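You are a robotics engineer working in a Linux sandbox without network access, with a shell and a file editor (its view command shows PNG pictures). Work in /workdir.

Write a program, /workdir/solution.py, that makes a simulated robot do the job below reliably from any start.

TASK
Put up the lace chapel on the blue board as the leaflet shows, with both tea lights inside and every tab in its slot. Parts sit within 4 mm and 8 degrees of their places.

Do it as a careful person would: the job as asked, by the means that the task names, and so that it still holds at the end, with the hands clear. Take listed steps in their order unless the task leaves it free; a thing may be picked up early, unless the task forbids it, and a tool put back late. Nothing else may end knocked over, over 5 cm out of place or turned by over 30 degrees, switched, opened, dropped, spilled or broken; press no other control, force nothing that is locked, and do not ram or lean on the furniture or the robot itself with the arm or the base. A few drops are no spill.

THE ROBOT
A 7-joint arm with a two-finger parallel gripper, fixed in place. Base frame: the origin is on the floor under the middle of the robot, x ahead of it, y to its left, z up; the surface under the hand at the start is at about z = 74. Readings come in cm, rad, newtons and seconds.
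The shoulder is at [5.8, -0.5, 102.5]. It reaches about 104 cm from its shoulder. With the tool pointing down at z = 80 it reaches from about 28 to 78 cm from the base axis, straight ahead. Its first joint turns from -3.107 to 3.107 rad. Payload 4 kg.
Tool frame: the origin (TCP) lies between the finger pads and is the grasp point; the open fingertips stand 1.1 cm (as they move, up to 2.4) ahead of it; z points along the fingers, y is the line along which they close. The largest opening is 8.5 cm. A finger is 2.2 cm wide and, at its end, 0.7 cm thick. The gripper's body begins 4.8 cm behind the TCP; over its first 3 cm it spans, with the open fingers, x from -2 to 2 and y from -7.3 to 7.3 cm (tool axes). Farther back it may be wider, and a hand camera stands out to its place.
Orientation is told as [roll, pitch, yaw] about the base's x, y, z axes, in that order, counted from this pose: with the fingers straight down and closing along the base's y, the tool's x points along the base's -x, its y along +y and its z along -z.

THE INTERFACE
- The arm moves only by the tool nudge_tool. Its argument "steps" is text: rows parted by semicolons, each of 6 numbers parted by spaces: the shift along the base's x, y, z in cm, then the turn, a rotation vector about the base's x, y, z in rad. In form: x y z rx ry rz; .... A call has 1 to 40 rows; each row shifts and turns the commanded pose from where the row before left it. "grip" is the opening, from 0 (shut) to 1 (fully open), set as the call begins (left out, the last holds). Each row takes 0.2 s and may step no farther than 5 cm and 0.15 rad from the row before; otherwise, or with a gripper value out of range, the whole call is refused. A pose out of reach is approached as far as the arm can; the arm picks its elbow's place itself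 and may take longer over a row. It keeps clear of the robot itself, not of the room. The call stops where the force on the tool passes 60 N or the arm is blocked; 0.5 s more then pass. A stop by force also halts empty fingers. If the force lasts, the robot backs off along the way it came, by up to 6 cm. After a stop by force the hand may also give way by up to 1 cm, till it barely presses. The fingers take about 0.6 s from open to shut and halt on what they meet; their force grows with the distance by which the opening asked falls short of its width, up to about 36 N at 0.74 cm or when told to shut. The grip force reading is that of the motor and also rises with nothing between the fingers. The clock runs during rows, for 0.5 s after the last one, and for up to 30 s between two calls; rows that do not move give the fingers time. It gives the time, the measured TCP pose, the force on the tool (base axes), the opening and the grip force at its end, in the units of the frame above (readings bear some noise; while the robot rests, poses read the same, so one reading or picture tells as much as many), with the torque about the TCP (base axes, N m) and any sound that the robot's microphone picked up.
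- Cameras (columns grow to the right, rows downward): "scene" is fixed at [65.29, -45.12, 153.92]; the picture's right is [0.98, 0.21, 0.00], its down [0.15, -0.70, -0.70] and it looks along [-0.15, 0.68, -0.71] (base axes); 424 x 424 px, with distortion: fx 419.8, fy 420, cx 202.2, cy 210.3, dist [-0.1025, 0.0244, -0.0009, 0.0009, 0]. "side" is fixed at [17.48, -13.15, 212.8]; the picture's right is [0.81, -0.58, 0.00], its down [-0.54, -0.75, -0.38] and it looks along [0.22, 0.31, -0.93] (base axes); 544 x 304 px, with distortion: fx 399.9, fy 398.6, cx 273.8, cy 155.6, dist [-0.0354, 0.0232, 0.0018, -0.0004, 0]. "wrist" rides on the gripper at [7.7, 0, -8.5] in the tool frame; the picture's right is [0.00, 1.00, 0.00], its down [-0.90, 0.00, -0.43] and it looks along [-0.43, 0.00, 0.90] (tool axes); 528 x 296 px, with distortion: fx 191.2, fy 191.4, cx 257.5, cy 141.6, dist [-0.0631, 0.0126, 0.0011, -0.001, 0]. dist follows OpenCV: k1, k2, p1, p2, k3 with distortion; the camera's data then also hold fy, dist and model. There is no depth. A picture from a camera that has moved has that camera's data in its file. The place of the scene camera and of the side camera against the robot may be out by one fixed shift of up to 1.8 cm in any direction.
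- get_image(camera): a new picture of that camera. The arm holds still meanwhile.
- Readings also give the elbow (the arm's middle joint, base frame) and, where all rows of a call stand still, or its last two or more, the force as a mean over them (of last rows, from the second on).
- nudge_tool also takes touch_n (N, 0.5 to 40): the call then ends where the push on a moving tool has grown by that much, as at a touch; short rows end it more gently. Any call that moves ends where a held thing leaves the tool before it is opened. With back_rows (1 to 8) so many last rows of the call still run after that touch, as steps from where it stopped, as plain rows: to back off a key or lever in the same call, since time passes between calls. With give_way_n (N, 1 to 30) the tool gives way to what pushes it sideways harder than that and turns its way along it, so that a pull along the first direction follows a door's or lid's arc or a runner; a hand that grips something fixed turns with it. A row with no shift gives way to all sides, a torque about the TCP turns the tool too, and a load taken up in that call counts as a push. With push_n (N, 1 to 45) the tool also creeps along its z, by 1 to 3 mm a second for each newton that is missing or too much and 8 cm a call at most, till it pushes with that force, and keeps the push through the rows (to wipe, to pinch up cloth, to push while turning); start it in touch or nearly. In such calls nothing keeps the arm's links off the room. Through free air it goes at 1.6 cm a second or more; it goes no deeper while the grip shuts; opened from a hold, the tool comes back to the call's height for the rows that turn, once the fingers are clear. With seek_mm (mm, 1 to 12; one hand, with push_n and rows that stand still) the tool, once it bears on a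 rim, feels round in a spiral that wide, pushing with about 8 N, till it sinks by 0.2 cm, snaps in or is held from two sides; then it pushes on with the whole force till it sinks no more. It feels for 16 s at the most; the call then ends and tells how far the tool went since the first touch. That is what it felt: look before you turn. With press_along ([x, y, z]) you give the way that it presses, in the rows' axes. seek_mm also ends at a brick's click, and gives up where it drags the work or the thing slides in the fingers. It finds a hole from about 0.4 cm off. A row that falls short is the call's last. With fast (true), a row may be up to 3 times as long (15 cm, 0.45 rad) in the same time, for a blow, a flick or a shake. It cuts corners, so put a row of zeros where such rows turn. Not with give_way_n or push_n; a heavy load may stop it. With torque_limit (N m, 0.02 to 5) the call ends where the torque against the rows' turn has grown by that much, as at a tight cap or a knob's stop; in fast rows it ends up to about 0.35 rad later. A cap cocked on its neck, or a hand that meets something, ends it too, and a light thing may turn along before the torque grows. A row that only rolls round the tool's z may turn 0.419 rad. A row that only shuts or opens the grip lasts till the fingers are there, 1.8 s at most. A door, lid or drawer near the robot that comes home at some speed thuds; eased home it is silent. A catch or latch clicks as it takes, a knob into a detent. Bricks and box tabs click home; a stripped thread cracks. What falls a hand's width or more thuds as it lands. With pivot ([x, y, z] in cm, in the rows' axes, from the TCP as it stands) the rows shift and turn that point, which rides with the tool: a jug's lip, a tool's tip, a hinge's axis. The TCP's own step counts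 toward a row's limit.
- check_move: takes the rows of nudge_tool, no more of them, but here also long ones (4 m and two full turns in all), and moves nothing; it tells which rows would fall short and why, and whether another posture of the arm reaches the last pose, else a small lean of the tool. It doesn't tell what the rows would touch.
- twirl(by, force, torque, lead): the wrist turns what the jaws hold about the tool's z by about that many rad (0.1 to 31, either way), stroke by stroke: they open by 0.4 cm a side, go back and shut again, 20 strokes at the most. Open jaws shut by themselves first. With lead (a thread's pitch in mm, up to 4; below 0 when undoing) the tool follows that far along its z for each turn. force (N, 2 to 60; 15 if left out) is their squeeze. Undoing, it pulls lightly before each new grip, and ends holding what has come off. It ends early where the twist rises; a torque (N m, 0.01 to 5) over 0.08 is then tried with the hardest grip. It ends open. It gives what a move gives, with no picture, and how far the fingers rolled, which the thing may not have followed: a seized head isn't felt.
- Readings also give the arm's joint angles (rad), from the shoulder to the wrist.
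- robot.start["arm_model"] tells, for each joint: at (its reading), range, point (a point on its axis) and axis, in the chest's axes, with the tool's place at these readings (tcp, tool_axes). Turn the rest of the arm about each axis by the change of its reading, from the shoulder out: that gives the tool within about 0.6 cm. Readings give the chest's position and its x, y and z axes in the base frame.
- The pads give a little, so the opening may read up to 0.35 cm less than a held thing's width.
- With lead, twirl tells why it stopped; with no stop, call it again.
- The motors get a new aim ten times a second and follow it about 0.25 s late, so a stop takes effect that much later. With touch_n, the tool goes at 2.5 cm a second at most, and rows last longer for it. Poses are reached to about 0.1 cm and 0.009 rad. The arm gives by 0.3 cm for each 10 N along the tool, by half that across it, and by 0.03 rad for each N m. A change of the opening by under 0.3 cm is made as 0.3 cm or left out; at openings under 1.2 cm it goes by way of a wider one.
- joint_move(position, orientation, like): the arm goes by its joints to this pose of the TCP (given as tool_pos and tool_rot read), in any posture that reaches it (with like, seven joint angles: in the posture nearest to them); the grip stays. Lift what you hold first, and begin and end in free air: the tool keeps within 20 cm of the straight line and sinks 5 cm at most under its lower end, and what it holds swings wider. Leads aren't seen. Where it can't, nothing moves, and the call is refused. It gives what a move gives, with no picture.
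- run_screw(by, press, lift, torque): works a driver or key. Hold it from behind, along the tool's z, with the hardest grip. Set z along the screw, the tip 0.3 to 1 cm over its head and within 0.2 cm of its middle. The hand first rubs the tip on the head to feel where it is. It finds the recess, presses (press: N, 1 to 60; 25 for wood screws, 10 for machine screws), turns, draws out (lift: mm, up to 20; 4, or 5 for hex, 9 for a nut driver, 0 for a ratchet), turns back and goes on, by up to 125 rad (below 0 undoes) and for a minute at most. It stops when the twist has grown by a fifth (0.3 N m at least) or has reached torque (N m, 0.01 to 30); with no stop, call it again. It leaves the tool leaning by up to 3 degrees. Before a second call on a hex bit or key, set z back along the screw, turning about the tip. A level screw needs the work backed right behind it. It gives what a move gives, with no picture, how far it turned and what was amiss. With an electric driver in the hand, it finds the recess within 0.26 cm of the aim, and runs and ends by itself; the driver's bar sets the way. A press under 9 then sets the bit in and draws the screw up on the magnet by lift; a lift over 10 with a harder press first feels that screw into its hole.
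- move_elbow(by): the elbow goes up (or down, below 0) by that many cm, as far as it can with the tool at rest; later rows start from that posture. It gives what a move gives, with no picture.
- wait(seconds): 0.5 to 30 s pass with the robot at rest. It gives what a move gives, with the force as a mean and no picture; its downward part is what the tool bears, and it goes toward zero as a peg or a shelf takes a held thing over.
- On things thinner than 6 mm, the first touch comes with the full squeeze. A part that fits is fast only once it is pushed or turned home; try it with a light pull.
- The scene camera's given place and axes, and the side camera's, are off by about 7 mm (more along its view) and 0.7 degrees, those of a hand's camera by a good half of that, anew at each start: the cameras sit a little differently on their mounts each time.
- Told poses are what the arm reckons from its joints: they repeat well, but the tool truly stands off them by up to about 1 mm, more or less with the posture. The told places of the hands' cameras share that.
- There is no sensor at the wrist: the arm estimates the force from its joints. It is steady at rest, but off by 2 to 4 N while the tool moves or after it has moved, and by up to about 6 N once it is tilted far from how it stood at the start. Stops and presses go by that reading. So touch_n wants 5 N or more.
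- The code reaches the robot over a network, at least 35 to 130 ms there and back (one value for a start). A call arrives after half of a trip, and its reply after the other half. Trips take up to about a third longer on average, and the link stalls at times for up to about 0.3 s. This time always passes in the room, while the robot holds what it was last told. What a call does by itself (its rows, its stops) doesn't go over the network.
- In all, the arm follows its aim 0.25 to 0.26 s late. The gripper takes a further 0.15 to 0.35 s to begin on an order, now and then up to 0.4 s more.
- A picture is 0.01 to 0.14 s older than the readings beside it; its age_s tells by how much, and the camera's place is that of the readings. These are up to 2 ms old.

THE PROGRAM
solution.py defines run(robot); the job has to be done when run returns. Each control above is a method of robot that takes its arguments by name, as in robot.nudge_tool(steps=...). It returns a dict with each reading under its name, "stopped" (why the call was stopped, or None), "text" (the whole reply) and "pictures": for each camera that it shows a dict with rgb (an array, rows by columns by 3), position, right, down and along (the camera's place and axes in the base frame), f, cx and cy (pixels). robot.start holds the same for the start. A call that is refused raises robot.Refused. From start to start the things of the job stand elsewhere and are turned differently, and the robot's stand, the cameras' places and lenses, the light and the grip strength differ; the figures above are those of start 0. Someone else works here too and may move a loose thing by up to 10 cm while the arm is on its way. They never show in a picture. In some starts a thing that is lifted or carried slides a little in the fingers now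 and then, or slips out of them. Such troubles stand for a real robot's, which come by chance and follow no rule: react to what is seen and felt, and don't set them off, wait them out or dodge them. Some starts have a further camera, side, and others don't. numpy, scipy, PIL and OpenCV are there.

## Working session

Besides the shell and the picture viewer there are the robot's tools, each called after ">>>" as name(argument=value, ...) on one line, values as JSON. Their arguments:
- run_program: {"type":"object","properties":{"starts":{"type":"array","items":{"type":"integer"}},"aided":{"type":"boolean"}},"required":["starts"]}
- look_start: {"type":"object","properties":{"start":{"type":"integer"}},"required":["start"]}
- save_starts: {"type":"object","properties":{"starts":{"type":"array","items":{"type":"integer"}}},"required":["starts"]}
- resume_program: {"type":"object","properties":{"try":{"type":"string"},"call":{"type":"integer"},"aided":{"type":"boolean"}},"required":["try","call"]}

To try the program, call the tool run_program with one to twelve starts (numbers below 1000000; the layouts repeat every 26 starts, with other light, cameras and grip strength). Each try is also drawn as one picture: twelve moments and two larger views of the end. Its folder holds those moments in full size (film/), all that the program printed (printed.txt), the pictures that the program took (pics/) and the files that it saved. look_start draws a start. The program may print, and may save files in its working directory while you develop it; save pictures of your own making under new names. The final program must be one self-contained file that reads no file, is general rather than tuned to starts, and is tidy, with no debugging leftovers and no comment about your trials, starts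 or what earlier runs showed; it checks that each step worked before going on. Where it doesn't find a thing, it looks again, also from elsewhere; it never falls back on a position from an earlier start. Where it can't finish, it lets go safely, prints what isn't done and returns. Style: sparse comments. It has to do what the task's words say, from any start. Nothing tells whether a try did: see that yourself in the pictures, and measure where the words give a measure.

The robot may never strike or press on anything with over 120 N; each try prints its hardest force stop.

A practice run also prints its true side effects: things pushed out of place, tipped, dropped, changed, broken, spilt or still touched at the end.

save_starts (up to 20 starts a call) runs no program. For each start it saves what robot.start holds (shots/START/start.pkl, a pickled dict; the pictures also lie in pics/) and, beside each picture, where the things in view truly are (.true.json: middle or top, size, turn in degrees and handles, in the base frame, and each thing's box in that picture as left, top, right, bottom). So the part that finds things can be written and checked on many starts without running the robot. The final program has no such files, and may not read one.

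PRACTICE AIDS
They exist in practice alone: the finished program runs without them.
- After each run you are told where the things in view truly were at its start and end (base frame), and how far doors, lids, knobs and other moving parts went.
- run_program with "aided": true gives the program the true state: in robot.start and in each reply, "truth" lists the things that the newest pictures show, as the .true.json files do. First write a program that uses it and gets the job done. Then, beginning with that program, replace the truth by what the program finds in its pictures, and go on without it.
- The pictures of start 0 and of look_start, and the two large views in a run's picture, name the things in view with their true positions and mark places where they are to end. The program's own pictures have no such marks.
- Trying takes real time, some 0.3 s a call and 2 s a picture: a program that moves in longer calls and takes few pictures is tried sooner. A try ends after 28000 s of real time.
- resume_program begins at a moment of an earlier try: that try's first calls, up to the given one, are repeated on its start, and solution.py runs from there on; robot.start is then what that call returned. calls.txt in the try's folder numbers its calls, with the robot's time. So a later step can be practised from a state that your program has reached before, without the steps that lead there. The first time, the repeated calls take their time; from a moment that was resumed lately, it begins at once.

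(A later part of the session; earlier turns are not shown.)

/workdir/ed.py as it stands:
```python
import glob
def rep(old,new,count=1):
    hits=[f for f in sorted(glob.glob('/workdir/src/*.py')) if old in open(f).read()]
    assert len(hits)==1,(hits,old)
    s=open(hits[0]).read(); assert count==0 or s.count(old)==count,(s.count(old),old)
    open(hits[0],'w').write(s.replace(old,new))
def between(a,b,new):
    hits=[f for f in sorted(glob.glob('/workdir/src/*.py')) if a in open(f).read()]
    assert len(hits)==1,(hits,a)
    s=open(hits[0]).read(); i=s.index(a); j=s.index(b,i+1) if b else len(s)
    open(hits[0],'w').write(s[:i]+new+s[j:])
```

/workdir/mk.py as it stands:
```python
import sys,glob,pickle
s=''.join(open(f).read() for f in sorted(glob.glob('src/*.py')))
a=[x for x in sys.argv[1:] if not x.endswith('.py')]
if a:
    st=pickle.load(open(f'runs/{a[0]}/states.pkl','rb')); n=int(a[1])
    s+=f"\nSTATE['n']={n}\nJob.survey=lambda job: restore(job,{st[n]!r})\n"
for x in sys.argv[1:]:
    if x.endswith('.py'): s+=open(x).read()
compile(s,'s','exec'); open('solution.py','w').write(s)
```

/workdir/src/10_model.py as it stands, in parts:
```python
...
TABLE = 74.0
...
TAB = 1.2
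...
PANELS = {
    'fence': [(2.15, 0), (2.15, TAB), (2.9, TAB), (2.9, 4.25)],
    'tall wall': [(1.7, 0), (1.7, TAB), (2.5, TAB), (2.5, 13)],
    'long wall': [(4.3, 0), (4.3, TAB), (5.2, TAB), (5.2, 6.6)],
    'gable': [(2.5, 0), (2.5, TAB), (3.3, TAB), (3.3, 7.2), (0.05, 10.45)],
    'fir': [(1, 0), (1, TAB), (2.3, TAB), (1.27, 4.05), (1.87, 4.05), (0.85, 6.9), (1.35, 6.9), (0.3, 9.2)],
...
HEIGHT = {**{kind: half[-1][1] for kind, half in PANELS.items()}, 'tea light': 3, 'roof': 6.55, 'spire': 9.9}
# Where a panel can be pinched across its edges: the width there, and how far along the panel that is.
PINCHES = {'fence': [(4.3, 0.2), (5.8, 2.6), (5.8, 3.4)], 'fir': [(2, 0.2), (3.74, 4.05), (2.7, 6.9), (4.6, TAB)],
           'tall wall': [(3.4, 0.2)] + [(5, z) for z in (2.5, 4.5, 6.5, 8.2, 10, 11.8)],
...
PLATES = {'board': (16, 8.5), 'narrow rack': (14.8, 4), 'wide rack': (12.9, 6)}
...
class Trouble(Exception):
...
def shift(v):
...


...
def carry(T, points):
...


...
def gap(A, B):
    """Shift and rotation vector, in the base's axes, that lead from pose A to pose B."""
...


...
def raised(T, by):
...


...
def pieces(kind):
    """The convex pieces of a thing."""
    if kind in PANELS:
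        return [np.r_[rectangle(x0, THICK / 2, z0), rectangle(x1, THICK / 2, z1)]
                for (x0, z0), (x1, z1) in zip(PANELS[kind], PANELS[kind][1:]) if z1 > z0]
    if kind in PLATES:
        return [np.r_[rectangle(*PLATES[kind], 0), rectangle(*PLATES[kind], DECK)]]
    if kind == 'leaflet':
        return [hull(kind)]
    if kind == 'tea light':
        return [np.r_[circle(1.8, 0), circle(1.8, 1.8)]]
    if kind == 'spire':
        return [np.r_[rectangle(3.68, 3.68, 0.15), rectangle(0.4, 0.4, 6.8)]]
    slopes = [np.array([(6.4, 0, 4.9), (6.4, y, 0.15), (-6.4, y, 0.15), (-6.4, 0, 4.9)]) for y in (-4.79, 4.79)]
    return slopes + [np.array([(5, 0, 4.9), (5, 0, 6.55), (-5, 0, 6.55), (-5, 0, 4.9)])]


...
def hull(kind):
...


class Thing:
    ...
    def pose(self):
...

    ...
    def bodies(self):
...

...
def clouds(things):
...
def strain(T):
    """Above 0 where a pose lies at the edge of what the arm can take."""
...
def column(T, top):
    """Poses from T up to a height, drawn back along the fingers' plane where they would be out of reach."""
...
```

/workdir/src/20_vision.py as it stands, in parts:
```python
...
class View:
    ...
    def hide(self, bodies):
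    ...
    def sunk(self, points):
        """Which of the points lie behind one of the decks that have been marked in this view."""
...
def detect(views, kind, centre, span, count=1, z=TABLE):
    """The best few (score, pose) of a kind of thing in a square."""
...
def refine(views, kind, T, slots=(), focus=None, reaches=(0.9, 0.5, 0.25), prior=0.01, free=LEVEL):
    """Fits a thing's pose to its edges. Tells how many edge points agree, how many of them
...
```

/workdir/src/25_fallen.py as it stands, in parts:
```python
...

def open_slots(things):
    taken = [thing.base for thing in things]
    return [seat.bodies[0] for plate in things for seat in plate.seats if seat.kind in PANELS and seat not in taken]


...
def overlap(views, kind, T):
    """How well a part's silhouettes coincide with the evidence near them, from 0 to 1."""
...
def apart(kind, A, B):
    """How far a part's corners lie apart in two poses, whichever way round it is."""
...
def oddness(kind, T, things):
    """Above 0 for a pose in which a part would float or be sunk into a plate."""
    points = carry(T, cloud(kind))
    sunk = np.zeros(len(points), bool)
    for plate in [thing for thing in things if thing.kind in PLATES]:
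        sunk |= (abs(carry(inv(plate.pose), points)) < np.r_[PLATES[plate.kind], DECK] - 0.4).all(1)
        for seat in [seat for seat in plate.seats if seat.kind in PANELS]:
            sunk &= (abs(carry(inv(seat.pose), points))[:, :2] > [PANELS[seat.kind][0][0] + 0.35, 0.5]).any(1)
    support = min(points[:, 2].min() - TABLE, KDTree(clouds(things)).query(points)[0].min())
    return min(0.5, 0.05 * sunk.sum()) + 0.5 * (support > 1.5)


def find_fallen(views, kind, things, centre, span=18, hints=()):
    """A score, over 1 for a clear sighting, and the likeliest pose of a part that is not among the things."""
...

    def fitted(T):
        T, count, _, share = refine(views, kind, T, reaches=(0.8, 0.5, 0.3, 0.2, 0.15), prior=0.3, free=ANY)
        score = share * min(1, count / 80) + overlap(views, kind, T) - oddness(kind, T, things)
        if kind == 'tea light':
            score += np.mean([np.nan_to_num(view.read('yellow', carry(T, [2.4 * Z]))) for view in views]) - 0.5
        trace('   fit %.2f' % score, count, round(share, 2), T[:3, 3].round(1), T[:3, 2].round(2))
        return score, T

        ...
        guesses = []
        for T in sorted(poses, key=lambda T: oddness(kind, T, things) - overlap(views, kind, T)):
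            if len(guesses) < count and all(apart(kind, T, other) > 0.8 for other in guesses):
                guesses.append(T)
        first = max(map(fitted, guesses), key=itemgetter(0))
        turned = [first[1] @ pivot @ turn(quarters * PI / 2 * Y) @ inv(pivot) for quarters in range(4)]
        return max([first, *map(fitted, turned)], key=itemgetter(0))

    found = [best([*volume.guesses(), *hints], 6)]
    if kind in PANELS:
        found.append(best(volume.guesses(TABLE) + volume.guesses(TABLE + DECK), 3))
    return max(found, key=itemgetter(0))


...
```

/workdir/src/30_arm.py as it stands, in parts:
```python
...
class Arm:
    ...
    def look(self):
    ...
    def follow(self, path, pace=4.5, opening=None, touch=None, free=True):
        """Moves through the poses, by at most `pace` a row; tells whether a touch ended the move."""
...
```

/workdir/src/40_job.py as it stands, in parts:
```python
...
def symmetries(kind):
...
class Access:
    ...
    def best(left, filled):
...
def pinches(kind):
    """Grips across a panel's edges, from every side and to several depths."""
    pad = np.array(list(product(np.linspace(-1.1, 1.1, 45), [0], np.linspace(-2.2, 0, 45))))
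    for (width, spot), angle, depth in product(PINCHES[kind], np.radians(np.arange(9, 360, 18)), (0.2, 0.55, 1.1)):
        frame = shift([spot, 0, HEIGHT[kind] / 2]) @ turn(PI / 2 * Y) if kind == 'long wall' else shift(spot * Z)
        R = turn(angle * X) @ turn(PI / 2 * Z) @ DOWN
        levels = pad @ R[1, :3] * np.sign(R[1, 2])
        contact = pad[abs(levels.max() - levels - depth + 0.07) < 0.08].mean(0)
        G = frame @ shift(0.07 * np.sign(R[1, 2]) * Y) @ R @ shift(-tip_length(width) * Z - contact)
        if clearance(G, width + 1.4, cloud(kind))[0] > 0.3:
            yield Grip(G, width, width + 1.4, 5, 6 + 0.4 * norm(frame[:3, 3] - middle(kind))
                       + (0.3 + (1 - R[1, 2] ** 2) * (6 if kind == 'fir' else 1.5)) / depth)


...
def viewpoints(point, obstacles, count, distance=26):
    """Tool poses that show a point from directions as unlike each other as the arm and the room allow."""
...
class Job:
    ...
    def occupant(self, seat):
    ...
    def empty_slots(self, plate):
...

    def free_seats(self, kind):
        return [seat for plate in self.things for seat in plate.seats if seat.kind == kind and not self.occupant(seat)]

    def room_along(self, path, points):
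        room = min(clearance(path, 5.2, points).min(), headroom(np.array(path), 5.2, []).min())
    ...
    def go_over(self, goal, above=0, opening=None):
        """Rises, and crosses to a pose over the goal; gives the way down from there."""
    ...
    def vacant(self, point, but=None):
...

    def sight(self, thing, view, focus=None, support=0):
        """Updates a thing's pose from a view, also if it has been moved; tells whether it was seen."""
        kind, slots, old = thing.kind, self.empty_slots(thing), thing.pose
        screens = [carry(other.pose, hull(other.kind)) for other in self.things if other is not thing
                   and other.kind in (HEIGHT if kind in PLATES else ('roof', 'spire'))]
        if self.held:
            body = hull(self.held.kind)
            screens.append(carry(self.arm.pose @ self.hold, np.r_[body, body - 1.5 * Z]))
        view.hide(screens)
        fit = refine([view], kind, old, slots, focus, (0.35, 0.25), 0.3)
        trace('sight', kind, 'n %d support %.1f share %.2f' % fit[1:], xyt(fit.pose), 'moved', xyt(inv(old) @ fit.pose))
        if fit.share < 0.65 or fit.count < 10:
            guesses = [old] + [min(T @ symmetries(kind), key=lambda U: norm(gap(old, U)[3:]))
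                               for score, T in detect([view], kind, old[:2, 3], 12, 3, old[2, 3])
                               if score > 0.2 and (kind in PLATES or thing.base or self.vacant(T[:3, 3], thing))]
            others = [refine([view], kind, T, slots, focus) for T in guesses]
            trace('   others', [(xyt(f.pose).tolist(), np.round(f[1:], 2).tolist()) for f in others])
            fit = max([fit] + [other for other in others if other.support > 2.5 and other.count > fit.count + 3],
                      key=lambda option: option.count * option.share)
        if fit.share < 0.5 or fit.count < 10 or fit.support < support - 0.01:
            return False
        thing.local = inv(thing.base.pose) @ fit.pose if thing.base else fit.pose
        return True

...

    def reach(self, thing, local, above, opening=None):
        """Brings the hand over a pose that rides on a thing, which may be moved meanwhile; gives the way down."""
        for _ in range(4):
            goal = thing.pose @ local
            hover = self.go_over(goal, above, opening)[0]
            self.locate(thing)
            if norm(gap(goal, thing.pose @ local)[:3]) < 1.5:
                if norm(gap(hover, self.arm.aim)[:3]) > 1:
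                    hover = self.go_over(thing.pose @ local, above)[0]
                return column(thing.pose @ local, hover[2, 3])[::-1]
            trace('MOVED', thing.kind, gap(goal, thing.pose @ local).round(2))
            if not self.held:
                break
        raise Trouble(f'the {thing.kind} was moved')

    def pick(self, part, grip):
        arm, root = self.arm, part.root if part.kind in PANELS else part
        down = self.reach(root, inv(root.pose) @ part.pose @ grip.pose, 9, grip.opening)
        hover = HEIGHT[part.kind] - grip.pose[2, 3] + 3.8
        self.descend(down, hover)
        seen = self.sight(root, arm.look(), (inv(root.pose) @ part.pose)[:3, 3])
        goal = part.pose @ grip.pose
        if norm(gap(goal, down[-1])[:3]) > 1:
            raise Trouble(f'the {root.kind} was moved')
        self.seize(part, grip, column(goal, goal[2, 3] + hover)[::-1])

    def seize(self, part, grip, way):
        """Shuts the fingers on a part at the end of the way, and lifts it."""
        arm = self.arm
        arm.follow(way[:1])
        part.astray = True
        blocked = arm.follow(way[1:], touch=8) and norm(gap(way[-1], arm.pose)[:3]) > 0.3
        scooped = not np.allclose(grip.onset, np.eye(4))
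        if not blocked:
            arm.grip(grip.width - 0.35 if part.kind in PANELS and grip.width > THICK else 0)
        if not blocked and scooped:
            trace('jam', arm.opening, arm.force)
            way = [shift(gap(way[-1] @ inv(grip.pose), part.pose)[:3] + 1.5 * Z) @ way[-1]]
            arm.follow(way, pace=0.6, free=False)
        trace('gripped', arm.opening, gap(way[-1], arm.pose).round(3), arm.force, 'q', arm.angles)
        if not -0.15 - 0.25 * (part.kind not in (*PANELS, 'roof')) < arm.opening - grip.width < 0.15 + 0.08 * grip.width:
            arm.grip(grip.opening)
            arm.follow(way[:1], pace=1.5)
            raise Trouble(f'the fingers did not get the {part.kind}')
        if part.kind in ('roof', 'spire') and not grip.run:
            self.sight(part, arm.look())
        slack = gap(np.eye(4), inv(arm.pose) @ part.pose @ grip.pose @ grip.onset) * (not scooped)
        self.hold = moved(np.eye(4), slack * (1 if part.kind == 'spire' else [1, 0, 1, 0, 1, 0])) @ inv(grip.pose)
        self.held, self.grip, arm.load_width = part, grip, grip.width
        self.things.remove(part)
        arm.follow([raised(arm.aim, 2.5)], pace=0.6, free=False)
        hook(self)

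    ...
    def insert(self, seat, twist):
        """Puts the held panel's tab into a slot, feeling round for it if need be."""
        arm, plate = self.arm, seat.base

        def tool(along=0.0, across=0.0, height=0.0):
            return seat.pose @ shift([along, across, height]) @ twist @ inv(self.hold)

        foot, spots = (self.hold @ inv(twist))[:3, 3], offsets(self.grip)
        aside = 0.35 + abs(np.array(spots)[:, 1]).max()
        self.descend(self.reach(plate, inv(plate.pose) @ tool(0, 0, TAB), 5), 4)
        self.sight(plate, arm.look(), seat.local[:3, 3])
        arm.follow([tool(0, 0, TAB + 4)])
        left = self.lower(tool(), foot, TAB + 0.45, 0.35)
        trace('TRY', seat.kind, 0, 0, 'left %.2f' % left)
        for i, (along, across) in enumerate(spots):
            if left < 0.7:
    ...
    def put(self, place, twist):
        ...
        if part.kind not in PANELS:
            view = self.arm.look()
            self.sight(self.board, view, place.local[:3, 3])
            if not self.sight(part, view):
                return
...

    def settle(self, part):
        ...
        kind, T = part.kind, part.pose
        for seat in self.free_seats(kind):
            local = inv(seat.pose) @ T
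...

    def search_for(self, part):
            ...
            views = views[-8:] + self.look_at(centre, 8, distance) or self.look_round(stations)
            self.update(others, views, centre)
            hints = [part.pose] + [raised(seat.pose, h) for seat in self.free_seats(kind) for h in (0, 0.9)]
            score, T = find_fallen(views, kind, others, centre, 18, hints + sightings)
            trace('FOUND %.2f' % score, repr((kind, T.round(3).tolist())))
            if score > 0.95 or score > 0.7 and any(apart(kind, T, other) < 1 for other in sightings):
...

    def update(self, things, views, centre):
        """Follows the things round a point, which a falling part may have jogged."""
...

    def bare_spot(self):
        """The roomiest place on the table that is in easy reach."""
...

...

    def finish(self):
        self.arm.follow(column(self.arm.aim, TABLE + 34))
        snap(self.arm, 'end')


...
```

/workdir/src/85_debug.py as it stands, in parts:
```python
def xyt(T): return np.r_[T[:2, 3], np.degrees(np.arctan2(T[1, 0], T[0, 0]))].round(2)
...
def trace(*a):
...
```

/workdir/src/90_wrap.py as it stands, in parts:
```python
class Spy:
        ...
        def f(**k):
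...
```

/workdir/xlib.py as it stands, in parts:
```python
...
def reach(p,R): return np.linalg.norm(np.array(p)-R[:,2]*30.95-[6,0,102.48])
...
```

```bash
cd /workdir; cat > /tmp/p1.py <<'EOF'
import sys; sys.path.insert(0,'/workdir')
from ed import *
rep("""def open_slots(things):
    taken = [thing.base for thing in things]
    return [seat.bodies[0] for plate in things for seat in plate.seats if seat.kind in PANELS and seat not in taken]
""","""def free_seats(things, kinds):
    taken = [thing.base for thing in things]
    return [seat for plate in things for seat in plate.seats if seat.kind in kinds and seat not in taken]


def open_slots(things):
    return [seat.bodies[0] for seat in free_seats(things, PANELS)]
""")
rep("return min(0.5, 0.05 * sunk.sum()) + 0.5 * (support > 1.5)","return min(1.5, 0.05 * sunk.sum()) + 0.5 * (support > 1.5)")
rep("""        if kind == 'tea light':
            score += np.mean(""","""        score += 0.25 * any(apart(kind, T, seat) < 0.5 for seat in seats)
        if kind == 'tea light':
            score += np.mean(""")
rep("""    def fitted(T):
""","""    seats = [seat.pose for seat in free_seats(things, [kind])]

    def fitted(T):
""")
rep("""    found = [best([*volume.guesses(), *hints], 6)]
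""","""    found = [best([*volume.guesses(), *hints, *[raised(T, 0.9) for T in seats]], 6)]
    found += [fitted(T) for T in seats if overlap(views, kind, T) > 0.2]
""")
rep("""            hints = [part.pose] + [raised(seat.pose, h) for seat in self.free_seats(kind) for h in (0, 0.9)]
            score, T = find_fallen(views, kind, others, centre, 18, hints + sightings)
""","""            score, T = find_fallen(views, kind, others, centre, 18, [part.pose] + sightings)
""")
rep("""    def free_seats(self, kind):
        return [seat for plate in self.things for seat in plate.seats if seat.kind == kind and not self.occupant(seat)]

""","")
rep("self.free_seats(kind)","free_seats(self.things, [kind])",0)
rep("'fir': [(2, 0.2), (3.74, 4.05), (2.7, 6.9), (4.6, TAB)]","'fir': [(2, 0.2), (4.6, TAB)]")
rep("+ (0.3 + (1 - R[1, 2] ** 2) * (6 if kind == 'fir' else 1.5)) / depth)","+ (0.3 + (1 - R[1, 2] ** 2) * 1.5) / depth + 20 * (kind == 'fir' and spot == TAB))")
between("    def sight(self, thing, view","    def reach(self",'''    def sight(self, thing, views, focus=None, support=0):
        """Updates a thing's pose from the views, also if it has been moved; tells whether it was seen."""
        kind, slots, old = thing.kind, self.empty_slots(thing), thing.pose
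        screens = [carry(other.pose, hull(other.kind)) for other in self.things if other is not thing
                   and other.kind in (HEIGHT if kind in PLATES else ('roof', 'spire'))]
        if self.held:
            body = hull(self.held.kind)
            screens.append(carry(self.arm.pose @ self.hold, np.r_[body, body - 1.5 * Z]))
        for view in views:
            view.hide(screens)
        fit = refine(views, kind, old, slots, focus, (0.35, 0.25), 0.3)
        trace('sight', kind, 'n %d support %.1f share %.2f' % fit[1:], xyt(fit.pose), 'moved', xyt(inv(old) @ fit.pose))
        if fit.share < 0.65 or fit.count < 10:
            guesses = [old] + [min(T @ symmetries(kind), key=lambda U: norm(gap(old, U)[3:]))
                               for score, T in detect(views, kind, old[:2, 3], 12, 3, old[2, 3])
                               if score > 0.2 and (kind in PLATES or thing.base or self.vacant(T[:3, 3], thing))]
            others = [refine(views, kind, T, slots, focus) for T in guesses]
            trace('   others', [(xyt(f.pose).tolist(), np.round(f[1:], 2).tolist()) for f in others])
            fit = max([fit] + [other for other in others if other.support > 2.5 and other.count > fit.count + 3],
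                      key=lambda option: option.count * option.share)
        if fit.share < 0.5 / len(views) ** 0.2 or fit.count < 10 or fit.support < support - 0.01:
            return False
        thing.local = inv(thing.base.pose) @ fit.pose if thing.base else fit.pose
        return True

    def locate(self, thing):
        """Finds a thing from where the hand is, or else from elsewhere."""
        if self.sight(thing, [self.arm.look()]):
            return
        here, points, views = self.arm.aim, clouds(self.things), []
        stations = [here @ shift(side * 9 * Y) for side in (1, -1)] + viewpoints(thing.pose[:3, 3], points, 5, 38)
        for station in stations:
            if strain(station) < 0 and self.room_along([station], points) > 2.5:
                trace('ELSEWHERE')
                self.go_over(station)
                views = views[-3:] * (not self.held) + [self.arm.look()]
                if self.sight(thing, views, support=2.5):
                    return
        thing.astray = thing.kind not in PLATES
        raise Trouble(f'the {thing.kind} is not to be seen')

''')
rep("seen = self.sight(root, arm.look(),","self.sight(root, [arm.look()],")
rep("self.sight(part, arm.look())","self.sight(part, [arm.look()])")
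rep("self.sight(plate, arm.look(),","self.sight(plate, [arm.look()],",0)
rep("""            view = self.arm.look()
            self.sight(self.board, view, place.local[:3, 3])
            if not self.sight(part, view):""","""            views = [self.arm.look()]
            self.sight(self.board, views, place.local[:3, 3])
            if not self.sight(part, views):""")
between("    def update(self, things","    def bare_spot","")
rep("""            self.update(others, views, centre)
""","""            for thing in others:
                if not thing.base and thing.kind in (*PLATES, 'roof', 'spire') and norm(thing.pose[:3, 3] - centre) < 25:
                    self.sight(thing, views, support=5)
""")
rep("""    def finish(self):
        self.arm.follow(column(self.arm.aim, TABLE + 34))
""","""    def finish(self):
        with suppress(Trouble):
            self.arm.follow(column(self.arm.aim, TABLE + 34))
""")
EOF
python3 /tmp/p1.py && python3 mk.py && grep -n "free_seats\|sight(" src/*.py | head -40
```

```text
src/25_fallen.py:12:def free_seats(things, kinds):
src/25_fallen.py:18:    return [seat.bodies[0] for seat in free_seats(things, PANELS)]
src/25_fallen.py:159:    seats = [seat.pose for seat in free_seats(things, [kind])]
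src/40_job.py:466:    def sight(self, thing, views, focus=None, support=0):
src/40_job.py:493:        if self.sight(thing, [self.arm.look()]):
src/40_job.py:502:                if self.sight(thing, views, support=2.5):
src/40_job.py:527:        self.sight(root, [arm.look()], (inv(root.pose) @ part.pose)[:3, 3])
src/40_job.py:552:            self.sight(part, [arm.look()])
src/40_job.py:577:        self.sight(plate, [arm.look()], seat.local[:3, 3])
src/40_job.py:587:                self.sight(plate, [arm.look()], seat.local[:3, 3])
src/40_job.py:603:            self.sight(plate, [arm.look()], place.local[:3, 3])
src/40_job.py:628:            self.sight(self.board, views, place.local[:3, 3])
src/40_job.py:629:            if not self.sight(part, views):
src/40_job.py:636:        for seat in free_seats(self.things, [kind]):
src/40_job.py:659:                    self.sight(thing, views, support=5)
src/40_job.py:681:        rests = [(seat, 0 if seat.base is self.board else 4) for seat in free_seats(self.things, [kind])]
```

>>> run_program(starts=[100,101,102,103,104,105,106,107,108,109,110,111], aided=true)

```text
start 100: the program ran to its end; ended at 837 s after 565 calls; force stops 0; side effects: none; picture: runs/022_start100/film.png
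truly, at the start (base frame, cm): blue slotted board middle [47.7, -15.0, 75.1], turned -80.0 degrees; lace fence middle [31.9, 9.0, 76.8], turned -90.0 degrees; lace fence middle [35.7, 9.0, 76.8], turned -90.0 degrees; lace fence middle [39.5, 9.0, 76.8], turned -90.0 degrees; lace fence middle [43.3, 9.0, 76.8], turned -90.0 degrees; tall lace wall middle [47.2, 9.0, 81.1], turned -90.0 degrees; tall lace wall middle [51.0, 9.0, 81.1], turned -90.0 degrees; tall lace wall middle [54.8, 9.0, 81.1], turned -90.0 degrees; tall lace wall middle [58.6, 9.0, 81.1], turned -90.0 degrees; lace fir middle [35.9, -42.9, 79.2], turned -92.0 degrees; lace fir middle [39.7, -43.0, 79.2], turned -92.0 degrees; lace fir middle [43.5, -43.1, 79.2], turned -92.0 degrees; long lace wall middle [47.3, -43.3, 77.9], turned -92.0 degrees; long lace wall middle [51.1, -43.4, 77.9], turned -92.0 degrees; lace gable middle [54.9, -43.5, 79.9], turned -92.0 degrees; lace gable middle [58.7, -43.7, 79.9], turned -92.0 degrees
truly, at the end (base frame, cm): blue slotted board middle [47.7, -15.0, 75.1], turned -80.0 degrees; lace fence middle [39.5, -4.3, 76.8], turned -80.0 degrees; lace fence middle [40.6, -10.5, 76.8], turned 100.0 degrees; lace fence middle [43.7, -27.9, 76.8], turned 100.0 degrees; lace fence middle [42.6, -21.5, 76.8], turned 100.0 degrees; tall lace wall middle [49.8, -10.4, 81.1], turned -170.0 degrees; tall lace wall middle [46.7, -8.2, 81.1], turned 100.0 degrees; tall lace wall middle [48.8, -5.1, 81.1], turned -170.0 degrees; tall lace wall middle [52.0, -7.2, 81.1], turned 100.0 degrees; lace fir middle [55.5, -27.2, 79.2], turned -80.0 degrees; lace fir middle [49.6, -28.2, 79.2], turned -80.0 degrees; lace fir middle [49.8, -0.9, 79.2], turned 100.0 degrees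; long lace wall middle [47.6, -18.9, 77.9], turned -80.0 degrees; long lace wall middle [54.7, -17.7, 77.9], turned -80.0 degrees; lace gable middle [52.2, -23.7, 79.9], turned 10.0 degrees; lace gable middle [50.2, -12.9, 79.9], turned 10.0 degrees

start 101: the program ran to its end; ended at 775 s after 576 calls; force stops 0; side effects: none; picture: runs/022_start101/film.png
truly, at the start (base frame, cm): blue slotted board middle [45.0, 36.4, 75.1], turned -154.0 degrees; lace fence middle [19.7, 39.5, 76.8], turned -45.0 degrees; lace fence middle [22.4, 42.2, 76.8], turned -45.0 degrees; lace fence middle [25.1, 44.9, 76.8], turned -45.0 degrees; lace fence middle [27.8, 47.6, 76.8], turned -45.0 degrees; tall lace wall middle [30.6, 50.4, 81.1], turned -45.0 degrees; tall lace wall middle [33.3, 53.1, 81.1], turned -45.0 degrees; tall lace wall middle [35.9, 55.7, 81.1], turned -45.0 degrees; tall lace wall middle [38.6, 58.4, 81.1], turned -45.0 degrees; lace fir middle [56.4, 7.2, 79.2], turned -44.0 degrees; lace fir middle [59.1, 9.9, 79.2], turned -44.0 degrees; lace fir middle [61.8, 12.6, 79.2], turned -44.0 degrees; long lace wall middle [64.4, 15.3, 77.9], turned -44.0 degrees; long lace wall middle [67.1, 18.0, 77.9], turned -44.0 degrees; lace gable middle [69.7, 20.7, 79.9], turned -44.0 degrees; lace gable middle [72.4, 23.4, 79.9], turned -44.0 degrees
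truly, at the end (base frame, cm): blue slotted board middle [45.0, 36.3, 75.1], turned -154.0 degrees; lace fence middle [31.5, 36.8, 76.8], turned -154.0 degrees; lace fence middle [37.3, 39.5, 76.8], turned -154.0 degrees; lace fence middle [53.2, 47.1, 76.8], turned -154.0 degrees; lace fence middle [47.4, 44.3, 76.8], turned -154.0 degrees; tall lace wall middle [51.2, 39.2, 81.1], turned -154.0 degrees; tall lace wall middle [54.8, 37.9, 81.1], turned -64.0 degrees; tall lace wall middle [49.9, 35.6, 81.1], turned -64.0 degrees; tall lace wall middle [53.5, 34.3, 81.1], turned -155.0 degrees; lace fir middle [59.0, 38.0, 79.2], turned 25.0 degrees; lace fir middle [32.7, 31.0, 79.2], turned 26.0 degrees; lace fir middle [35.3, 25.6, 79.2], turned 26.0 degrees; long lace wall middle [41.2, 35.4, 77.9], turned 26.0 degrees; long lace wall middle [44.3, 28.9, 77.9], turned 26.0 degrees; lace gable middle [37.8, 29.8, 79.9], turned 116.0 degrees; lace gable middle [47.7, 34.4, 79.9], turned 115.0 degrees

start 102: the program ran to its end; ended at 1305 s after 913 calls; force stops 0; side effects: none; picture: runs/022_start102/film.png
truly, at the start (base frame, cm): blue slotted board middle [46.0, -10.3, 75.1], turned -6.0 degrees; lace fence middle [28.1, 10.5, 76.8], turned -95.0 degrees; lace fence middle [31.9, 10.2, 76.8], turned -95.0 degrees; lace fence middle [35.7, 9.9, 76.8], turned -95.0 degrees; lace fence middle [39.5, 9.6, 76.8], turned -95.0 degrees; tall lace wall middle [43.4, 9.3, 81.1], turned -95.0 degrees; tall lace wall middle [47.2, 9.0, 81.1], turned -95.0 degrees; tall lace wall middle [51.0, 8.7, 81.1], turned -95.0 degrees; tall lace wall middle [54.8, 8.4, 81.1], turned -95.0 degrees; lace fir middle [42.2, -36.1, 79.2], turned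 -98.0 degrees; lace fir middle [46.0, -36.6, 79.2], turned -98.0 degrees; lace fir middle [49.8, -37.2, 79.2], turned -98.0 degrees; long lace wall middle [53.5, -37.7, 77.9], turned -98.0 degrees; long lace wall middle [57.3, -38.2, 77.9], turned -98.0 degrees; lace gable middle [61.0, -38.8, 79.9], turned -98.0 degrees; lace gable middle [64.8, -39.3, 79.9], turned -98.0 degrees
truly, at the end (base frame, cm): blue slotted board middle [46.0, -10.3, 75.1], turned -6.0 degrees; lace fence middle [39.8, -15.9, 76.8], turned 174.0 degrees; lace fence middle [51.0, -17.0, 76.8], turned 174.0 degrees; lace fence middle [57.3, -17.7, 76.8], turned 174.0 degrees; lace fence middle [33.5, -15.2, 76.8], turned 174.0 degrees; tall lace wall middle [42.3, -7.1, 81.1], turned 84.0 degrees; tall lace wall middle [39.3, -9.4, 81.1], turned 174.0 degrees; tall lace wall middle [36.9, -6.5, 81.1], turned 84.0 degrees; tall lace wall middle [39.9, -4.1, 81.1], turned 174.0 degrees; lace fir middle [59.9, -6.2, 79.2], turned -6.0 degrees; lace fir middle [33.1, -4.4, 79.2], turned 174.0 degrees; lace fir middle [59.3, -12.1, 79.2], turned -6.0 degrees; long lace wall middle [49.8, -11.5, 77.9], turned -6.0 degrees; long lace wall middle [50.6, -4.3, 77.9], turned -6.0 degrees; lace gable middle [55.7, -8.4, 79.9], turned -96.0 degrees; lace gable middle [44.7, -7.3, 79.9], turned 84.0 degrees

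start 103: the program ran to its end; ended at 793 s after 589 calls; force stops 0; side effects: none; picture: runs/022_start103/film.png
truly, at the start (base frame, cm): blue slotted board middle [60.0, 23.2, 75.1], turned -125.0 degrees; lace fence middle [35.1, 29.7, 76.8], turned -45.0 degrees; lace fence middle [37.8, 32.4, 76.8], turned -45.0 degrees; lace fence middle [40.5, 35.0, 76.8], turned -45.0 degrees; lace fence middle [43.2, 37.7, 76.8], turned -45.0 degrees; tall lace wall middle [46.0, 40.5, 81.1], turned -45.0 degrees; tall lace wall middle [48.7, 43.2, 81.1], turned -45.0 degrees; tall lace wall middle [51.4, 45.8, 81.1], turned -45.0 degrees; tall lace wall middle [54.1, 48.5, 81.1], turned -45.0 degrees; lace fir middle [67.2, -6.2, 79.2], turned -44.0 degrees; lace fir middle [69.8, -3.4, 79.2], turned -44.0 degrees; lace fir middle [72.5, -0.7, 79.2], turned -44.0 degrees; long lace wall middle [75.1, 2.1, 77.9], turned -44.0 degrees; long lace wall middle [77.7, 4.8, 77.9], turned -44.0 degrees; lace gable middle [80.4, 7.5, 79.9], turned -44.0 degrees; lace gable middle [83.0, 10.3, 79.9], turned -44.0 degrees
truly, at the end (base frame, cm): blue slotted board middle [59.9, 23.2, 75.1], turned -125.0 degrees; lace fence middle [58.0, 31.3, 76.8], turned 56.0 degrees; lace fence middle [51.7, 22.1, 76.8], turned -125.0 degrees; lace fence middle [48.0, 16.8, 76.8], turned -125.0 degrees; tall lace wall middle [68.2, 25.6, 81.2], turned -125.0 degrees; tall lace wall middle [64.5, 24.9, 81.1], turned 145.0 degrees; tall lace wall middle [63.9, 28.7, 81.1], turned -125.0 degrees; tall lace wall middle [67.7, 29.3, 81.1], turned 145.0 degrees; lace fir middle [71.3, 31.7, 79.2], turned -125.0 degrees; lace fir middle [56.9, 9.0, 79.2],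 turned 55.0 degrees; lace fir middle [51.9, 12.5, 79.2], turned 55.0 degrees; long lace wall middle [63.0, 16.3, 77.9], turned 55.0 degrees; long lace wall middle [57.0, 20.4, 77.9], turned 55.0 degrees; lace gable middle [63.2, 22.9, 79.9], turned -35.0 degrees; lace gable middle [56.9, 13.9, 79.9], turned 145.0 degrees; lace roof middle [60.0, 18.3, 83.8], turned 55.0 degrees

start 104: the program ran to its end; ended at 863 s after 673 calls; force stops 0; side effects: none; picture: runs/022_start104/film.png
truly, at the start (base frame, cm): blue slotted board middle [55.3, 22.1, 75.1], turned -136.0 degrees; lace fence middle [28.5, 31.1, 76.8], turned -41.0 degrees; lace fence middle [31.0, 34.0, 76.8], turned -41.0 degrees; lace fence middle [33.4, 36.9, 76.8], turned -41.0 degrees; lace fence middle [35.9, 39.7, 76.8], turned -41.0 degrees; tall lace wall middle [38.5, 42.7, 81.1], turned -41.0 degrees; tall lace wall middle [41.0, 45.5, 81.1], turned -41.0 degrees; tall lace wall middle [43.5, 48.4, 81.1], turned -41.0 degrees; tall lace wall middle [46.0, 51.3, 81.1], turned -41.0 degrees; lace fir middle [69.6, -2.6, 79.2], turned -20.0 degrees; lace fir middle [70.9, 1.0, 79.2], turned -20.0 degrees; lace fir middle [72.2, 4.5, 79.2], turned -20.0 degrees; long lace wall middle [73.5, 8.1, 77.9], turned -20.0 degrees; long lace wall middle [74.7, 11.7, 77.9], turned -20.0 degrees; lace gable middle [76.0, 15.3, 79.9], turned -20.0 degrees; lace gable middle [77.3, 18.9, 79.9], turned -20.0 degrees
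truly, at the end (base frame, cm): blue slotted board middle [55.5, 21.9, 75.1], turned -136.0 degrees; lace fence middle [47.2, 22.5, 76.8], turned -136.0 degrees; lace fence middle [59.8, 34.7, 76.8], turned -136.0 degrees; lace fence middle [42.6, 18.0, 76.8], turned -136.0 degrees; lace fence middle [55.3, 30.3, 76.8], turned -136.0 degrees; tall lace wall middle [60.4, 22.7, 81.1], turned 134.0 degrees; tall lace wall middle [60.5, 26.6, 81.1], turned -136.0 degrees; tall lace wall middle [64.3, 22.7, 81.1], turned -136.0 degrees; tall lace wall middle [64.3, 26.4, 81.1], turned 134.0 degrees; lace fir middle [49.7, 8.6, 79.2], turned 44.0 degrees; lace fir middle [68.3, 27.9, 79.2], turned 44.0 degrees; lace fir middle [45.5, 12.9, 79.2], turned 44.0 degrees; long lace wall middle [57.1, 14.6, 77.9], turned 44.0 degrees; long lace wall middle [52.2, 19.8, 77.9], turned 44.0 degrees; lace gable middle [50.7, 13.4, 79.9], turned -46.0 degrees; lace gable middle [58.6, 20.9, 79.9], turned -46.0 degrees

start 105: the program ran to its end; ended at 799 s after 572 calls; force stops 0; side effects: none; picture: runs/022_start105/film.png
truly, at the start (base frame, cm): blue slotted board middle [48.0, -20.2, 75.1], turned -105.0 degrees; lace fence middle [35.5, 3.4, 76.8], turned -90.0 degrees; lace fence middle [39.3, 3.4, 76.8], turned -90.0 degrees; lace fence middle [43.1, 3.4, 76.8], turned -90.0 degrees; lace fence middle [46.9, 3.4, 76.8], turned -90.0 degrees; tall lace wall middle [50.8, 3.4, 81.1], turned -90.0 degrees; tall lace wall middle [54.6, 3.5, 81.1], turned -90.0 degrees; tall lace wall middle [58.4, 3.5, 81.1], turned -90.0 degrees; tall lace wall middle [62.2, 3.5, 81.1], turned -90.0 degrees; lace fir middle [28.3, -48.5, 79.2], turned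 -87.0 degrees; lace fir middle [32.1, -48.2, 79.2], turned -87.0 degrees; lace fir middle [35.8, -48.0, 79.2], turned -87.0 degrees; long lace wall middle [39.6, -47.8, 77.9], turned -87.0 degrees; long lace wall middle [43.4, -47.6, 77.9], turned -87.0 degrees; lace gable middle [47.2, -47.4, 79.9], turned -87.0 degrees; lace gable middle [51.0, -47.2, 79.9], turned -87.0 degrees
truly, at the end (base frame, cm): blue slotted board middle [48.0, -20.2, 75.1], turned -105.0 degrees; lace fence middle [45.0, -7.0, 76.8], turned -105.0 degrees; lace fence middle [43.4, -13.2, 76.8], turned -105.0 degrees; lace fence middle [40.6, -24.0, 76.8], turned 75.0 degrees; lace fence middle [38.9, -30.2, 76.8], turned 75.0 degrees; tall lace wall middle [49.8, -13.6, 81.1], turned 75.0 degrees; tall lace wall middle [51.7, -16.8, 81.1], turned 165.0 degrees; tall lace wall middle [53.0, -11.7, 81.1], turned 165.0 degrees; tall lace wall middle [55.0, -15.0, 81.1], turned 75.0 degrees; lace fir middle [44.1, -33.0, 79.2], turned -105.0 degrees; lace fir middle [49.9, -34.5, 79.2], turned -105.0 degrees; lace fir middle [55.7, -8.3, 79.2], turned 75.0 degrees; long lace wall middle [46.2, -23.8, 77.9], turned -105.0 degrees; long lace wall middle [53.2, -25.6, 77.9], turned -105.0 degrees; lace gable middle [48.4, -30.0, 79.9], turned -15.0 degrees; lace gable middle [51.1, -19.3, 79.9], turned -15.0 degrees

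start 106: the program ran to its end; ended at 859 s after 614 calls; force stops 0; side effects: none; picture: runs/022_start106/film.png
truly, at the start (base frame, cm): blue slotted board middle [61.3, 10.5, 75.1], turned -123.0 degrees; lace fence middle [30.3, 21.8, 76.8], turned -45.0 degrees; lace fence middle [33.0, 24.5, 76.8], turned -45.0 degrees; lace fence middle [35.7, 27.2, 76.8], turned -45.0 degrees; lace fence middle [38.4, 29.9, 76.8], turned -45.0 degrees; tall lace wall middle [41.2, 32.7, 81.1], turned -45.0 degrees; tall lace wall middle [43.9, 35.4, 81.1], turned -45.0 degrees; tall lace wall middle [46.5, 38.1, 81.1], turned -45.0 degrees; tall lace wall middle [49.2, 40.7, 81.1], turned -45.0 degrees; lace fir middle [65.6, -16.3, 79.2], turned -50.0 degrees; lace fir middle [68.5, -13.8, 79.2], turned -50.0 degrees; lace fir middle [71.4, -11.4, 79.2], turned -50.0 degrees; long lace wall middle [74.3, -8.9, 77.9], turned -50.0 degrees; long lace wall middle [77.2, -6.5, 77.9], turned -50.0 degrees; lace gable middle [80.1, -4.0, 79.9], turned -50.0 degrees; lace gable middle [83.0, -1.6, 79.9], turned -50.0 degrees
truly, at the end (base frame, cm): blue slotted board middle [61.0, 10.8, 75.1], turned -121.0 degrees; lace fence middle [62.0, 24.3, 76.8], turned 59.0 degrees; lace fence middle [58.6, 18.8, 76.8], turned -121.0 degrees; lace fence middle [52.8, 9.3, 76.8], turned 58.0 degrees; lace fence middle [49.5, 3.8, 76.8], turned 59.0 degrees; tall lace wall middle [65.5, 12.8, 81.1], turned -31.0 degrees; tall lace wall middle [68.4, 17.6, 81.1], turned -32.0 degrees; tall lace wall middle [64.5, 16.6, 81.1], turned 59.0 degrees; tall lace wall middle [69.3, 13.6, 81.1], turned 59.0 degrees; lace fir middle [58.7, -3.5, 79.2], turned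 59.0 degrees; lace fir middle [71.8, 19.9, 79.2], turned 59.0 degrees; lace fir middle [53.6, -0.4, 79.2], turned 59.0 degrees; long lace wall middle [58.3, 7.9, 77.9], turned 59.0 degrees; long lace wall middle [64.4, 4.1, 77.9], turned 59.0 degrees; lace gable middle [58.5, 1.4, 79.9], turned -32.0 degrees; lace gable middle [64.3, 10.7, 79.9], turned -32.0 degrees

start 107: the program ran to its end; ended at 1233 s after 756 calls; force stops 0; side effects: none; picture: runs/022_start107/film.png
truly, at the start (base frame, cm): blue slotted board middle [49.2, 28.7, 75.1], turned -65.0 degrees; lace fence middle [24.2, 39.3, 76.8], turned -45.0 degrees; lace fence middle [26.9, 42.0, 76.8], turned -45.0 degrees; lace fence middle [29.6, 44.7, 76.8], turned -45.0 degrees; lace fence middle [32.3, 47.4, 76.8], turned -45.0 degrees; tall lace wall middle [35.1, 50.1, 81.1], turned -45.0 degrees; tall lace wall middle [37.8, 52.8, 81.1], turned -45.0 degrees; tall lace wall middle [40.5, 55.5, 81.1], turned -45.0 degrees; tall lace wall middle [43.2, 58.2, 81.1], turned -45.0 degrees; lace fir middle [61.8, 4.4, 79.2], turned -48.0 degrees; lace fir middle [64.6, 7.0, 79.2], turned -48.0 degrees; lace fir middle [67.4, 9.5, 79.2], turned -48.0 degrees; long lace wall middle [70.2, 12.1, 77.9], turned -48.0 degrees; long lace wall middle [73.0, 14.7, 77.9], turned -48.0 degrees; lace gable middle [75.9, 17.2, 79.9], turned -48.0 degrees; lace gable middle [78.7, 19.8, 79.9], turned -48.0 degrees
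truly, at the end (base frame, cm): blue slotted board middle [49.2, 28.7, 75.1], turned -65.0 degrees; lace fence middle [41.2, 31.3, 76.8], turned 115.0 degrees; lace fence middle [38.6, 37.1, 76.8], turned -65.0 degrees; lace fence middle [46.0, 21.0, 76.8], turned -65.0 degrees; lace fence middle [48.7, 15.2, 76.8], turned 115.0 degrees; tall lace wall middle [50.0, 33.6, 81.1], turned -155.0 degrees; tall lace wall middle [46.5, 34.9, 81.1], turned -65.0 degrees; tall lace wall middle [47.8, 38.5, 81.1], turned -156.0 degrees; tall lace wall middle [51.4, 37.2, 81.1], turned -65.0 degrees; lace fir middle [61.7, 4.4, 79.2], turned -48.0 degrees; lace fir middle [64.6, 6.9, 79.2], turned -48.0 degrees; lace fir middle [67.4, 9.5, 79.2], turned -48.0 degrees; long lace wall middle [50.1, 24.8, 77.9], turned 115.0 degrees; long lace wall middle [56.7, 27.8, 77.9], turned 115.0 degrees; lace gable middle [55.7, 21.4, 79.9], turned 25.0 degrees; lace gable middle [51.1, 31.3, 79.9], turned 25.0 degrees
Stopped: the hand cannot get the fence to its place

start 108: the program ran to its end; ended at 1102 s after 706 calls; force stops 0; side effects: none; picture: runs/022_start108/film.png
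truly, at the start (base frame, cm): blue slotted board middle [49.7, -22.7, 75.1], turned 177.0 degrees; lace fence middle [32.1, -5.9, 76.8], turned -83.0 degrees; lace fence middle [35.9, -5.5, 76.8], turned -83.0 degrees; lace fence middle [39.7, -5.0, 76.8], turned -83.0 degrees; lace fence middle [43.4, -4.5, 76.8], turned -83.0 degrees; tall lace wall middle [47.3, -4.0, 81.1], turned -83.0 degrees; tall lace wall middle [51.1, -3.5, 81.1], turned -83.0 degrees; tall lace wall middle [54.9, -3.1, 81.1], turned -83.0 degrees; tall lace wall middle [58.6, -2.6, 81.1], turned -83.0 degrees; lace fir middle [35.6, -58.9, 79.2], turned -70.0 degrees; lace fir middle [39.2, -57.6, 79.2], turned -70.0 degrees; lace fir middle [42.7, -56.3, 79.2], turned -70.0 degrees; long lace wall middle [46.3, -55.0, 77.9], turned -70.0 degrees; long lace wall middle [49.9, -53.6, 77.9], turned -70.0 degrees; lace gable middle [53.4, -52.3, 79.9], turned -70.0 degrees; lace gable middle [57.0, -51.0, 79.9], turned -70.0 degrees
truly, at the end (base frame, cm): blue slotted board middle [49.7, -22.7, 75.1], turned 177.0 degrees; lace fence middle [55.6, -16.8, 76.8], turned -3.0 degrees; lace fence middle [44.5, -16.2, 76.8], turned -3.0 degrees; lace fence middle [38.1, -15.9, 76.8], turned -3.0 degrees; tall lace wall middle [53.6, -25.7, 81.1], turned -93.0 degrees; tall lace wall middle [56.5, -23.2, 81.1], turned -3.0 degrees; tall lace wall middle [59.1, -26.0, 81.1], turned -93.0 degrees; tall lace wall middle [56.2, -28.5, 81.1], turned -3.0 degrees; lace fir middle [62.9, -27.9, 79.2], turned -3.0 degrees; lace fir middle [36.1, -27.5, 79.2], turned -3.0 degrees; lace fir middle [36.4, -21.5, 79.2], turned -3.0 degrees; long lace wall middle [45.5, -28.9, 77.9], turned -3.0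 degrees; long lace wall middle [45.9, -21.7, 77.9], turned -3.0 degrees; lace gable middle [40.2, -24.9, 79.9], turned -93.0 degrees; lace gable middle [51.2, -25.5, 79.9], turned -93.0 degrees; lace roof middle [45.6, -25.2, 83.8], turned -3.0 degrees

start 109: the program ran to its end; ended at 816 s after 586 calls; force stops 0; side effects: none; picture: runs/022_start109/film.png
truly, at the start (base frame, cm): blue slotted board middle [47.4, 28.0, 75.1], turned -40.0 degrees; lace fence middle [18.6, 31.8, 76.8], turned -47.0 degrees; lace fence middle [21.4, 34.4, 76.8], turned -47.0 degrees; lace fence middle [24.2, 37.0, 76.8], turned -47.0 degrees; lace fence middle [26.9, 39.6, 76.8], turned -47.0 degrees; tall lace wall middle [29.8, 42.3, 81.1], turned -47.0 degrees; tall lace wall middle [32.6, 44.9, 81.1], turned -47.0 degrees; tall lace wall middle [35.3, 47.5, 81.1], turned -47.0 degrees; tall lace wall middle [38.1, 50.1, 81.1], turned -47.0 degrees; lace fir middle [60.0, -4.7, 79.2], turned -33.0 degrees; lace fir middle [62.1, -1.5, 79.2], turned -33.0 degrees; lace fir middle [64.2, 1.7, 79.2], turned -33.0 degrees; long lace wall middle [66.2, 4.8, 77.9], turned -33.0 degrees; long lace wall middle [68.3, 8.0, 77.9], turned -33.0 degrees; lace gable middle [70.4, 11.2, 79.9], turned -33.0 degrees; lace gable middle [72.5, 14.4, 79.9], turned -33.0 degrees
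truly, at the end (base frame, cm): blue slotted board middle [47.4, 28.0, 75.1], turned -40.0 degrees; lace fence middle [34.2, 31.1, 76.8], turned -41.0 degrees; lace fence middle [47.6, 19.7, 76.8], turned 140.0 degrees; lace fence middle [39.1, 26.9, 76.8], turned 140.0 degrees; lace fence middle [52.4, 15.6, 76.8], turned 140.0 degrees; tall lace wall middle [46.0, 32.8, 81.1], turned -130.0 degrees; tall lace wall middle [41.9, 36.3, 81.1], turned -131.0 degrees; tall lace wall middle [42.3, 32.5, 81.1], turned 139.0 degrees; tall lace wall middle [45.8, 36.6, 81.1], turned 139.0 degrees; lace fir middle [61.1, 23.6, 79.2], turned -40.0 degrees; lace fir middle [57.2, 19.0, 79.2], turned -40.0 degrees; lace fir middle [40.1, 40.2, 79.2], turned 139.0 degrees; long lace wall middle [49.8, 24.9, 77.9], turned -40.0 degrees; long lace wall middle [54.4, 30.4, 77.9], turned -40.0 degrees; lace gable middle [56.3, 24.0, 79.9], turned 49.0 degrees; lace gable middle [48.0, 31.2, 79.9], turned 50.0 degrees

start 110: the program ran to its end; ended at 837 s after 582 calls; force stops 0; side effects: none; picture: runs/022_start110/film.png
truly, at the start (base frame, cm): blue slotted board middle [45.5, 25.8, 75.1], turned 134.0 degrees; lace fence middle [22.3, 36.8, 76.8], turned -45.0 degrees; lace fence middle [25.0, 39.5, 76.8], turned -45.0 degrees; lace fence middle [27.7, 42.2, 76.8], turned -45.0 degrees; lace fence middle [30.4, 44.9, 76.8], turned -45.0 degrees; tall lace wall middle [33.1, 47.7, 81.1], turned -45.0 degrees; tall lace wall middle [35.8, 50.3, 81.1], turned -45.0 degrees; tall lace wall middle [38.5, 53.0, 81.1], turned -45.0 degrees; tall lace wall middle [41.2, 55.7, 81.1], turned -45.0 degrees; lace fir middle [61.7, 4.4, 79.2],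 turned -38.0 degrees; lace fir middle [64.0, 7.4, 79.2], turned -38.0 degrees; lace fir middle [66.4, 10.4, 79.2], turned -38.0 degrees; long lace wall middle [68.7, 13.4, 77.9], turned -38.0 degrees; long lace wall middle [71.0, 16.4, 77.9], turned -38.0 degrees; lace gable middle [73.4, 19.4, 79.9], turned -38.0 degrees; lace gable middle [75.7, 22.4, 79.9], turned -38.0 degrees
truly, at the end (base frame, cm): blue slotted board middle [45.5, 25.8, 75.1], turned 134.0 degrees; lace fence middle [58.3, 21.5, 76.8], turned 134.0 degrees; lace fence middle [53.9, 26.1, 76.8], turned -46.0 degrees; lace fence middle [41.7, 38.7, 76.8], turned -46.0 degrees; lace fence middle [46.1, 34.2, 76.8], turned 134.0 degrees; tall lace wall middle [46.3, 20.9, 81.1], turned -136.0 degrees; tall lace wall middle [50.1, 20.9, 81.1], turned 134.0 degrees; tall lace wall middle [50.0, 17.1, 81.1], turned -136.0 degrees; tall lace wall middle [46.2, 17.1, 81.1], turned 134.0 degrees; lace fir middle [32.3, 31.6, 79.2], turned 134.0 degrees; lace fir middle [51.5, 13.1, 79.2], turned -46.0 degrees; lace fir middle [36.6, 35.8, 79.2], turned 134.0 degrees; long lace wall middle [38.2, 24.2, 77.9], turned -46.0 degrees; long lace wall middle [43.4, 29.2, 77.9], turned -46.0 degrees; lace gable middle [37.0, 30.7, 79.9], turned 44.0 degrees; lace gable middle [44.6, 22.8, 79.9], turned 44.0 degrees

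start 111: the program ran to its end; ended at 1126 s after 813 calls; force stops 0; side effects: none; picture: runs/022_start111/film.png
truly, at the start (base frame, cm): blue slotted board middle [45.7, 26.4, 75.1], turned -40.0 degrees; lace fence middle [18.8, 32.9, 76.8], turned -45.0 degrees; lace fence middle [21.4, 35.6, 76.8], turned -45.0 degrees; lace fence middle [24.1, 38.3, 76.8], turned -45.0 degrees; lace fence middle [26.8, 41.0, 76.8], turned -45.0 degrees; tall lace wall middle [29.5, 43.8, 81.1], turned -45.0 degrees; tall lace wall middle [32.2, 46.5, 81.1], turned -45.0 degrees; tall lace wall middle [34.9, 49.2, 81.1], turned -45.0 degrees; tall lace wall middle [37.5, 51.9, 81.1], turned -45.0 degrees; lace fir middle [58.0, 2.8, 79.2], turned -53.0 degrees; lace fir middle [61.1, 5.1, 79.2], turned -53.0 degrees; lace fir middle [64.1, 7.4, 79.2], turned -53.0 degrees; long lace wall middle [67.2, 9.6, 77.9], turned -53.0 degrees; long lace wall middle [70.2, 11.9, 77.9], turned -53.0 degrees; lace gable middle [73.3, 14.2, 79.9], turned -53.0 degrees; lace gable middle [76.3, 16.4, 79.9], turned -53.0 degrees
truly, at the end (base frame, cm): blue slotted board middle [45.8, 26.4, 75.1], turned -39.0 degrees; lace fence middle [32.6, 29.2, 76.8], turned -39.0 degrees; lace fence middle [37.5, 25.2, 76.8], turned 141.0 degrees; lace fence middle [46.1, 18.1, 76.8], turned 141.0 degrees; lace fence middle [51.1, 14.0, 76.8], turned 141.0 degrees; tall lace wall middle [40.6, 30.9, 81.1], turned 141.0 degrees; tall lace wall middle [44.4, 31.2, 81.1], turned 51.0 degrees; tall lace wall middle [40.2, 34.6, 81.1], turned -129.0 degrees; tall lace wall middle [44.0, 35.0, 81.1], turned 141.0 degrees; lace fir middle [38.3, 38.4, 79.2], turned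 141.0 degrees; lace fir middle [55.8, 17.5, 79.2], turned -39.0 degrees; lace fir middle [59.7, 22.1, 79.2], turned -39.0 degrees; long lace wall middle [48.3, 23.3, 77.9], turned -39.0 degrees; long lace wall middle [52.8, 28.9, 77.9], turned -39.0 degrees; lace gable middle [46.4, 29.6, 79.9], turned 51.0 degrees; lace gable middle [54.9, 22.6, 79.9], turned -129.0 degrees
```

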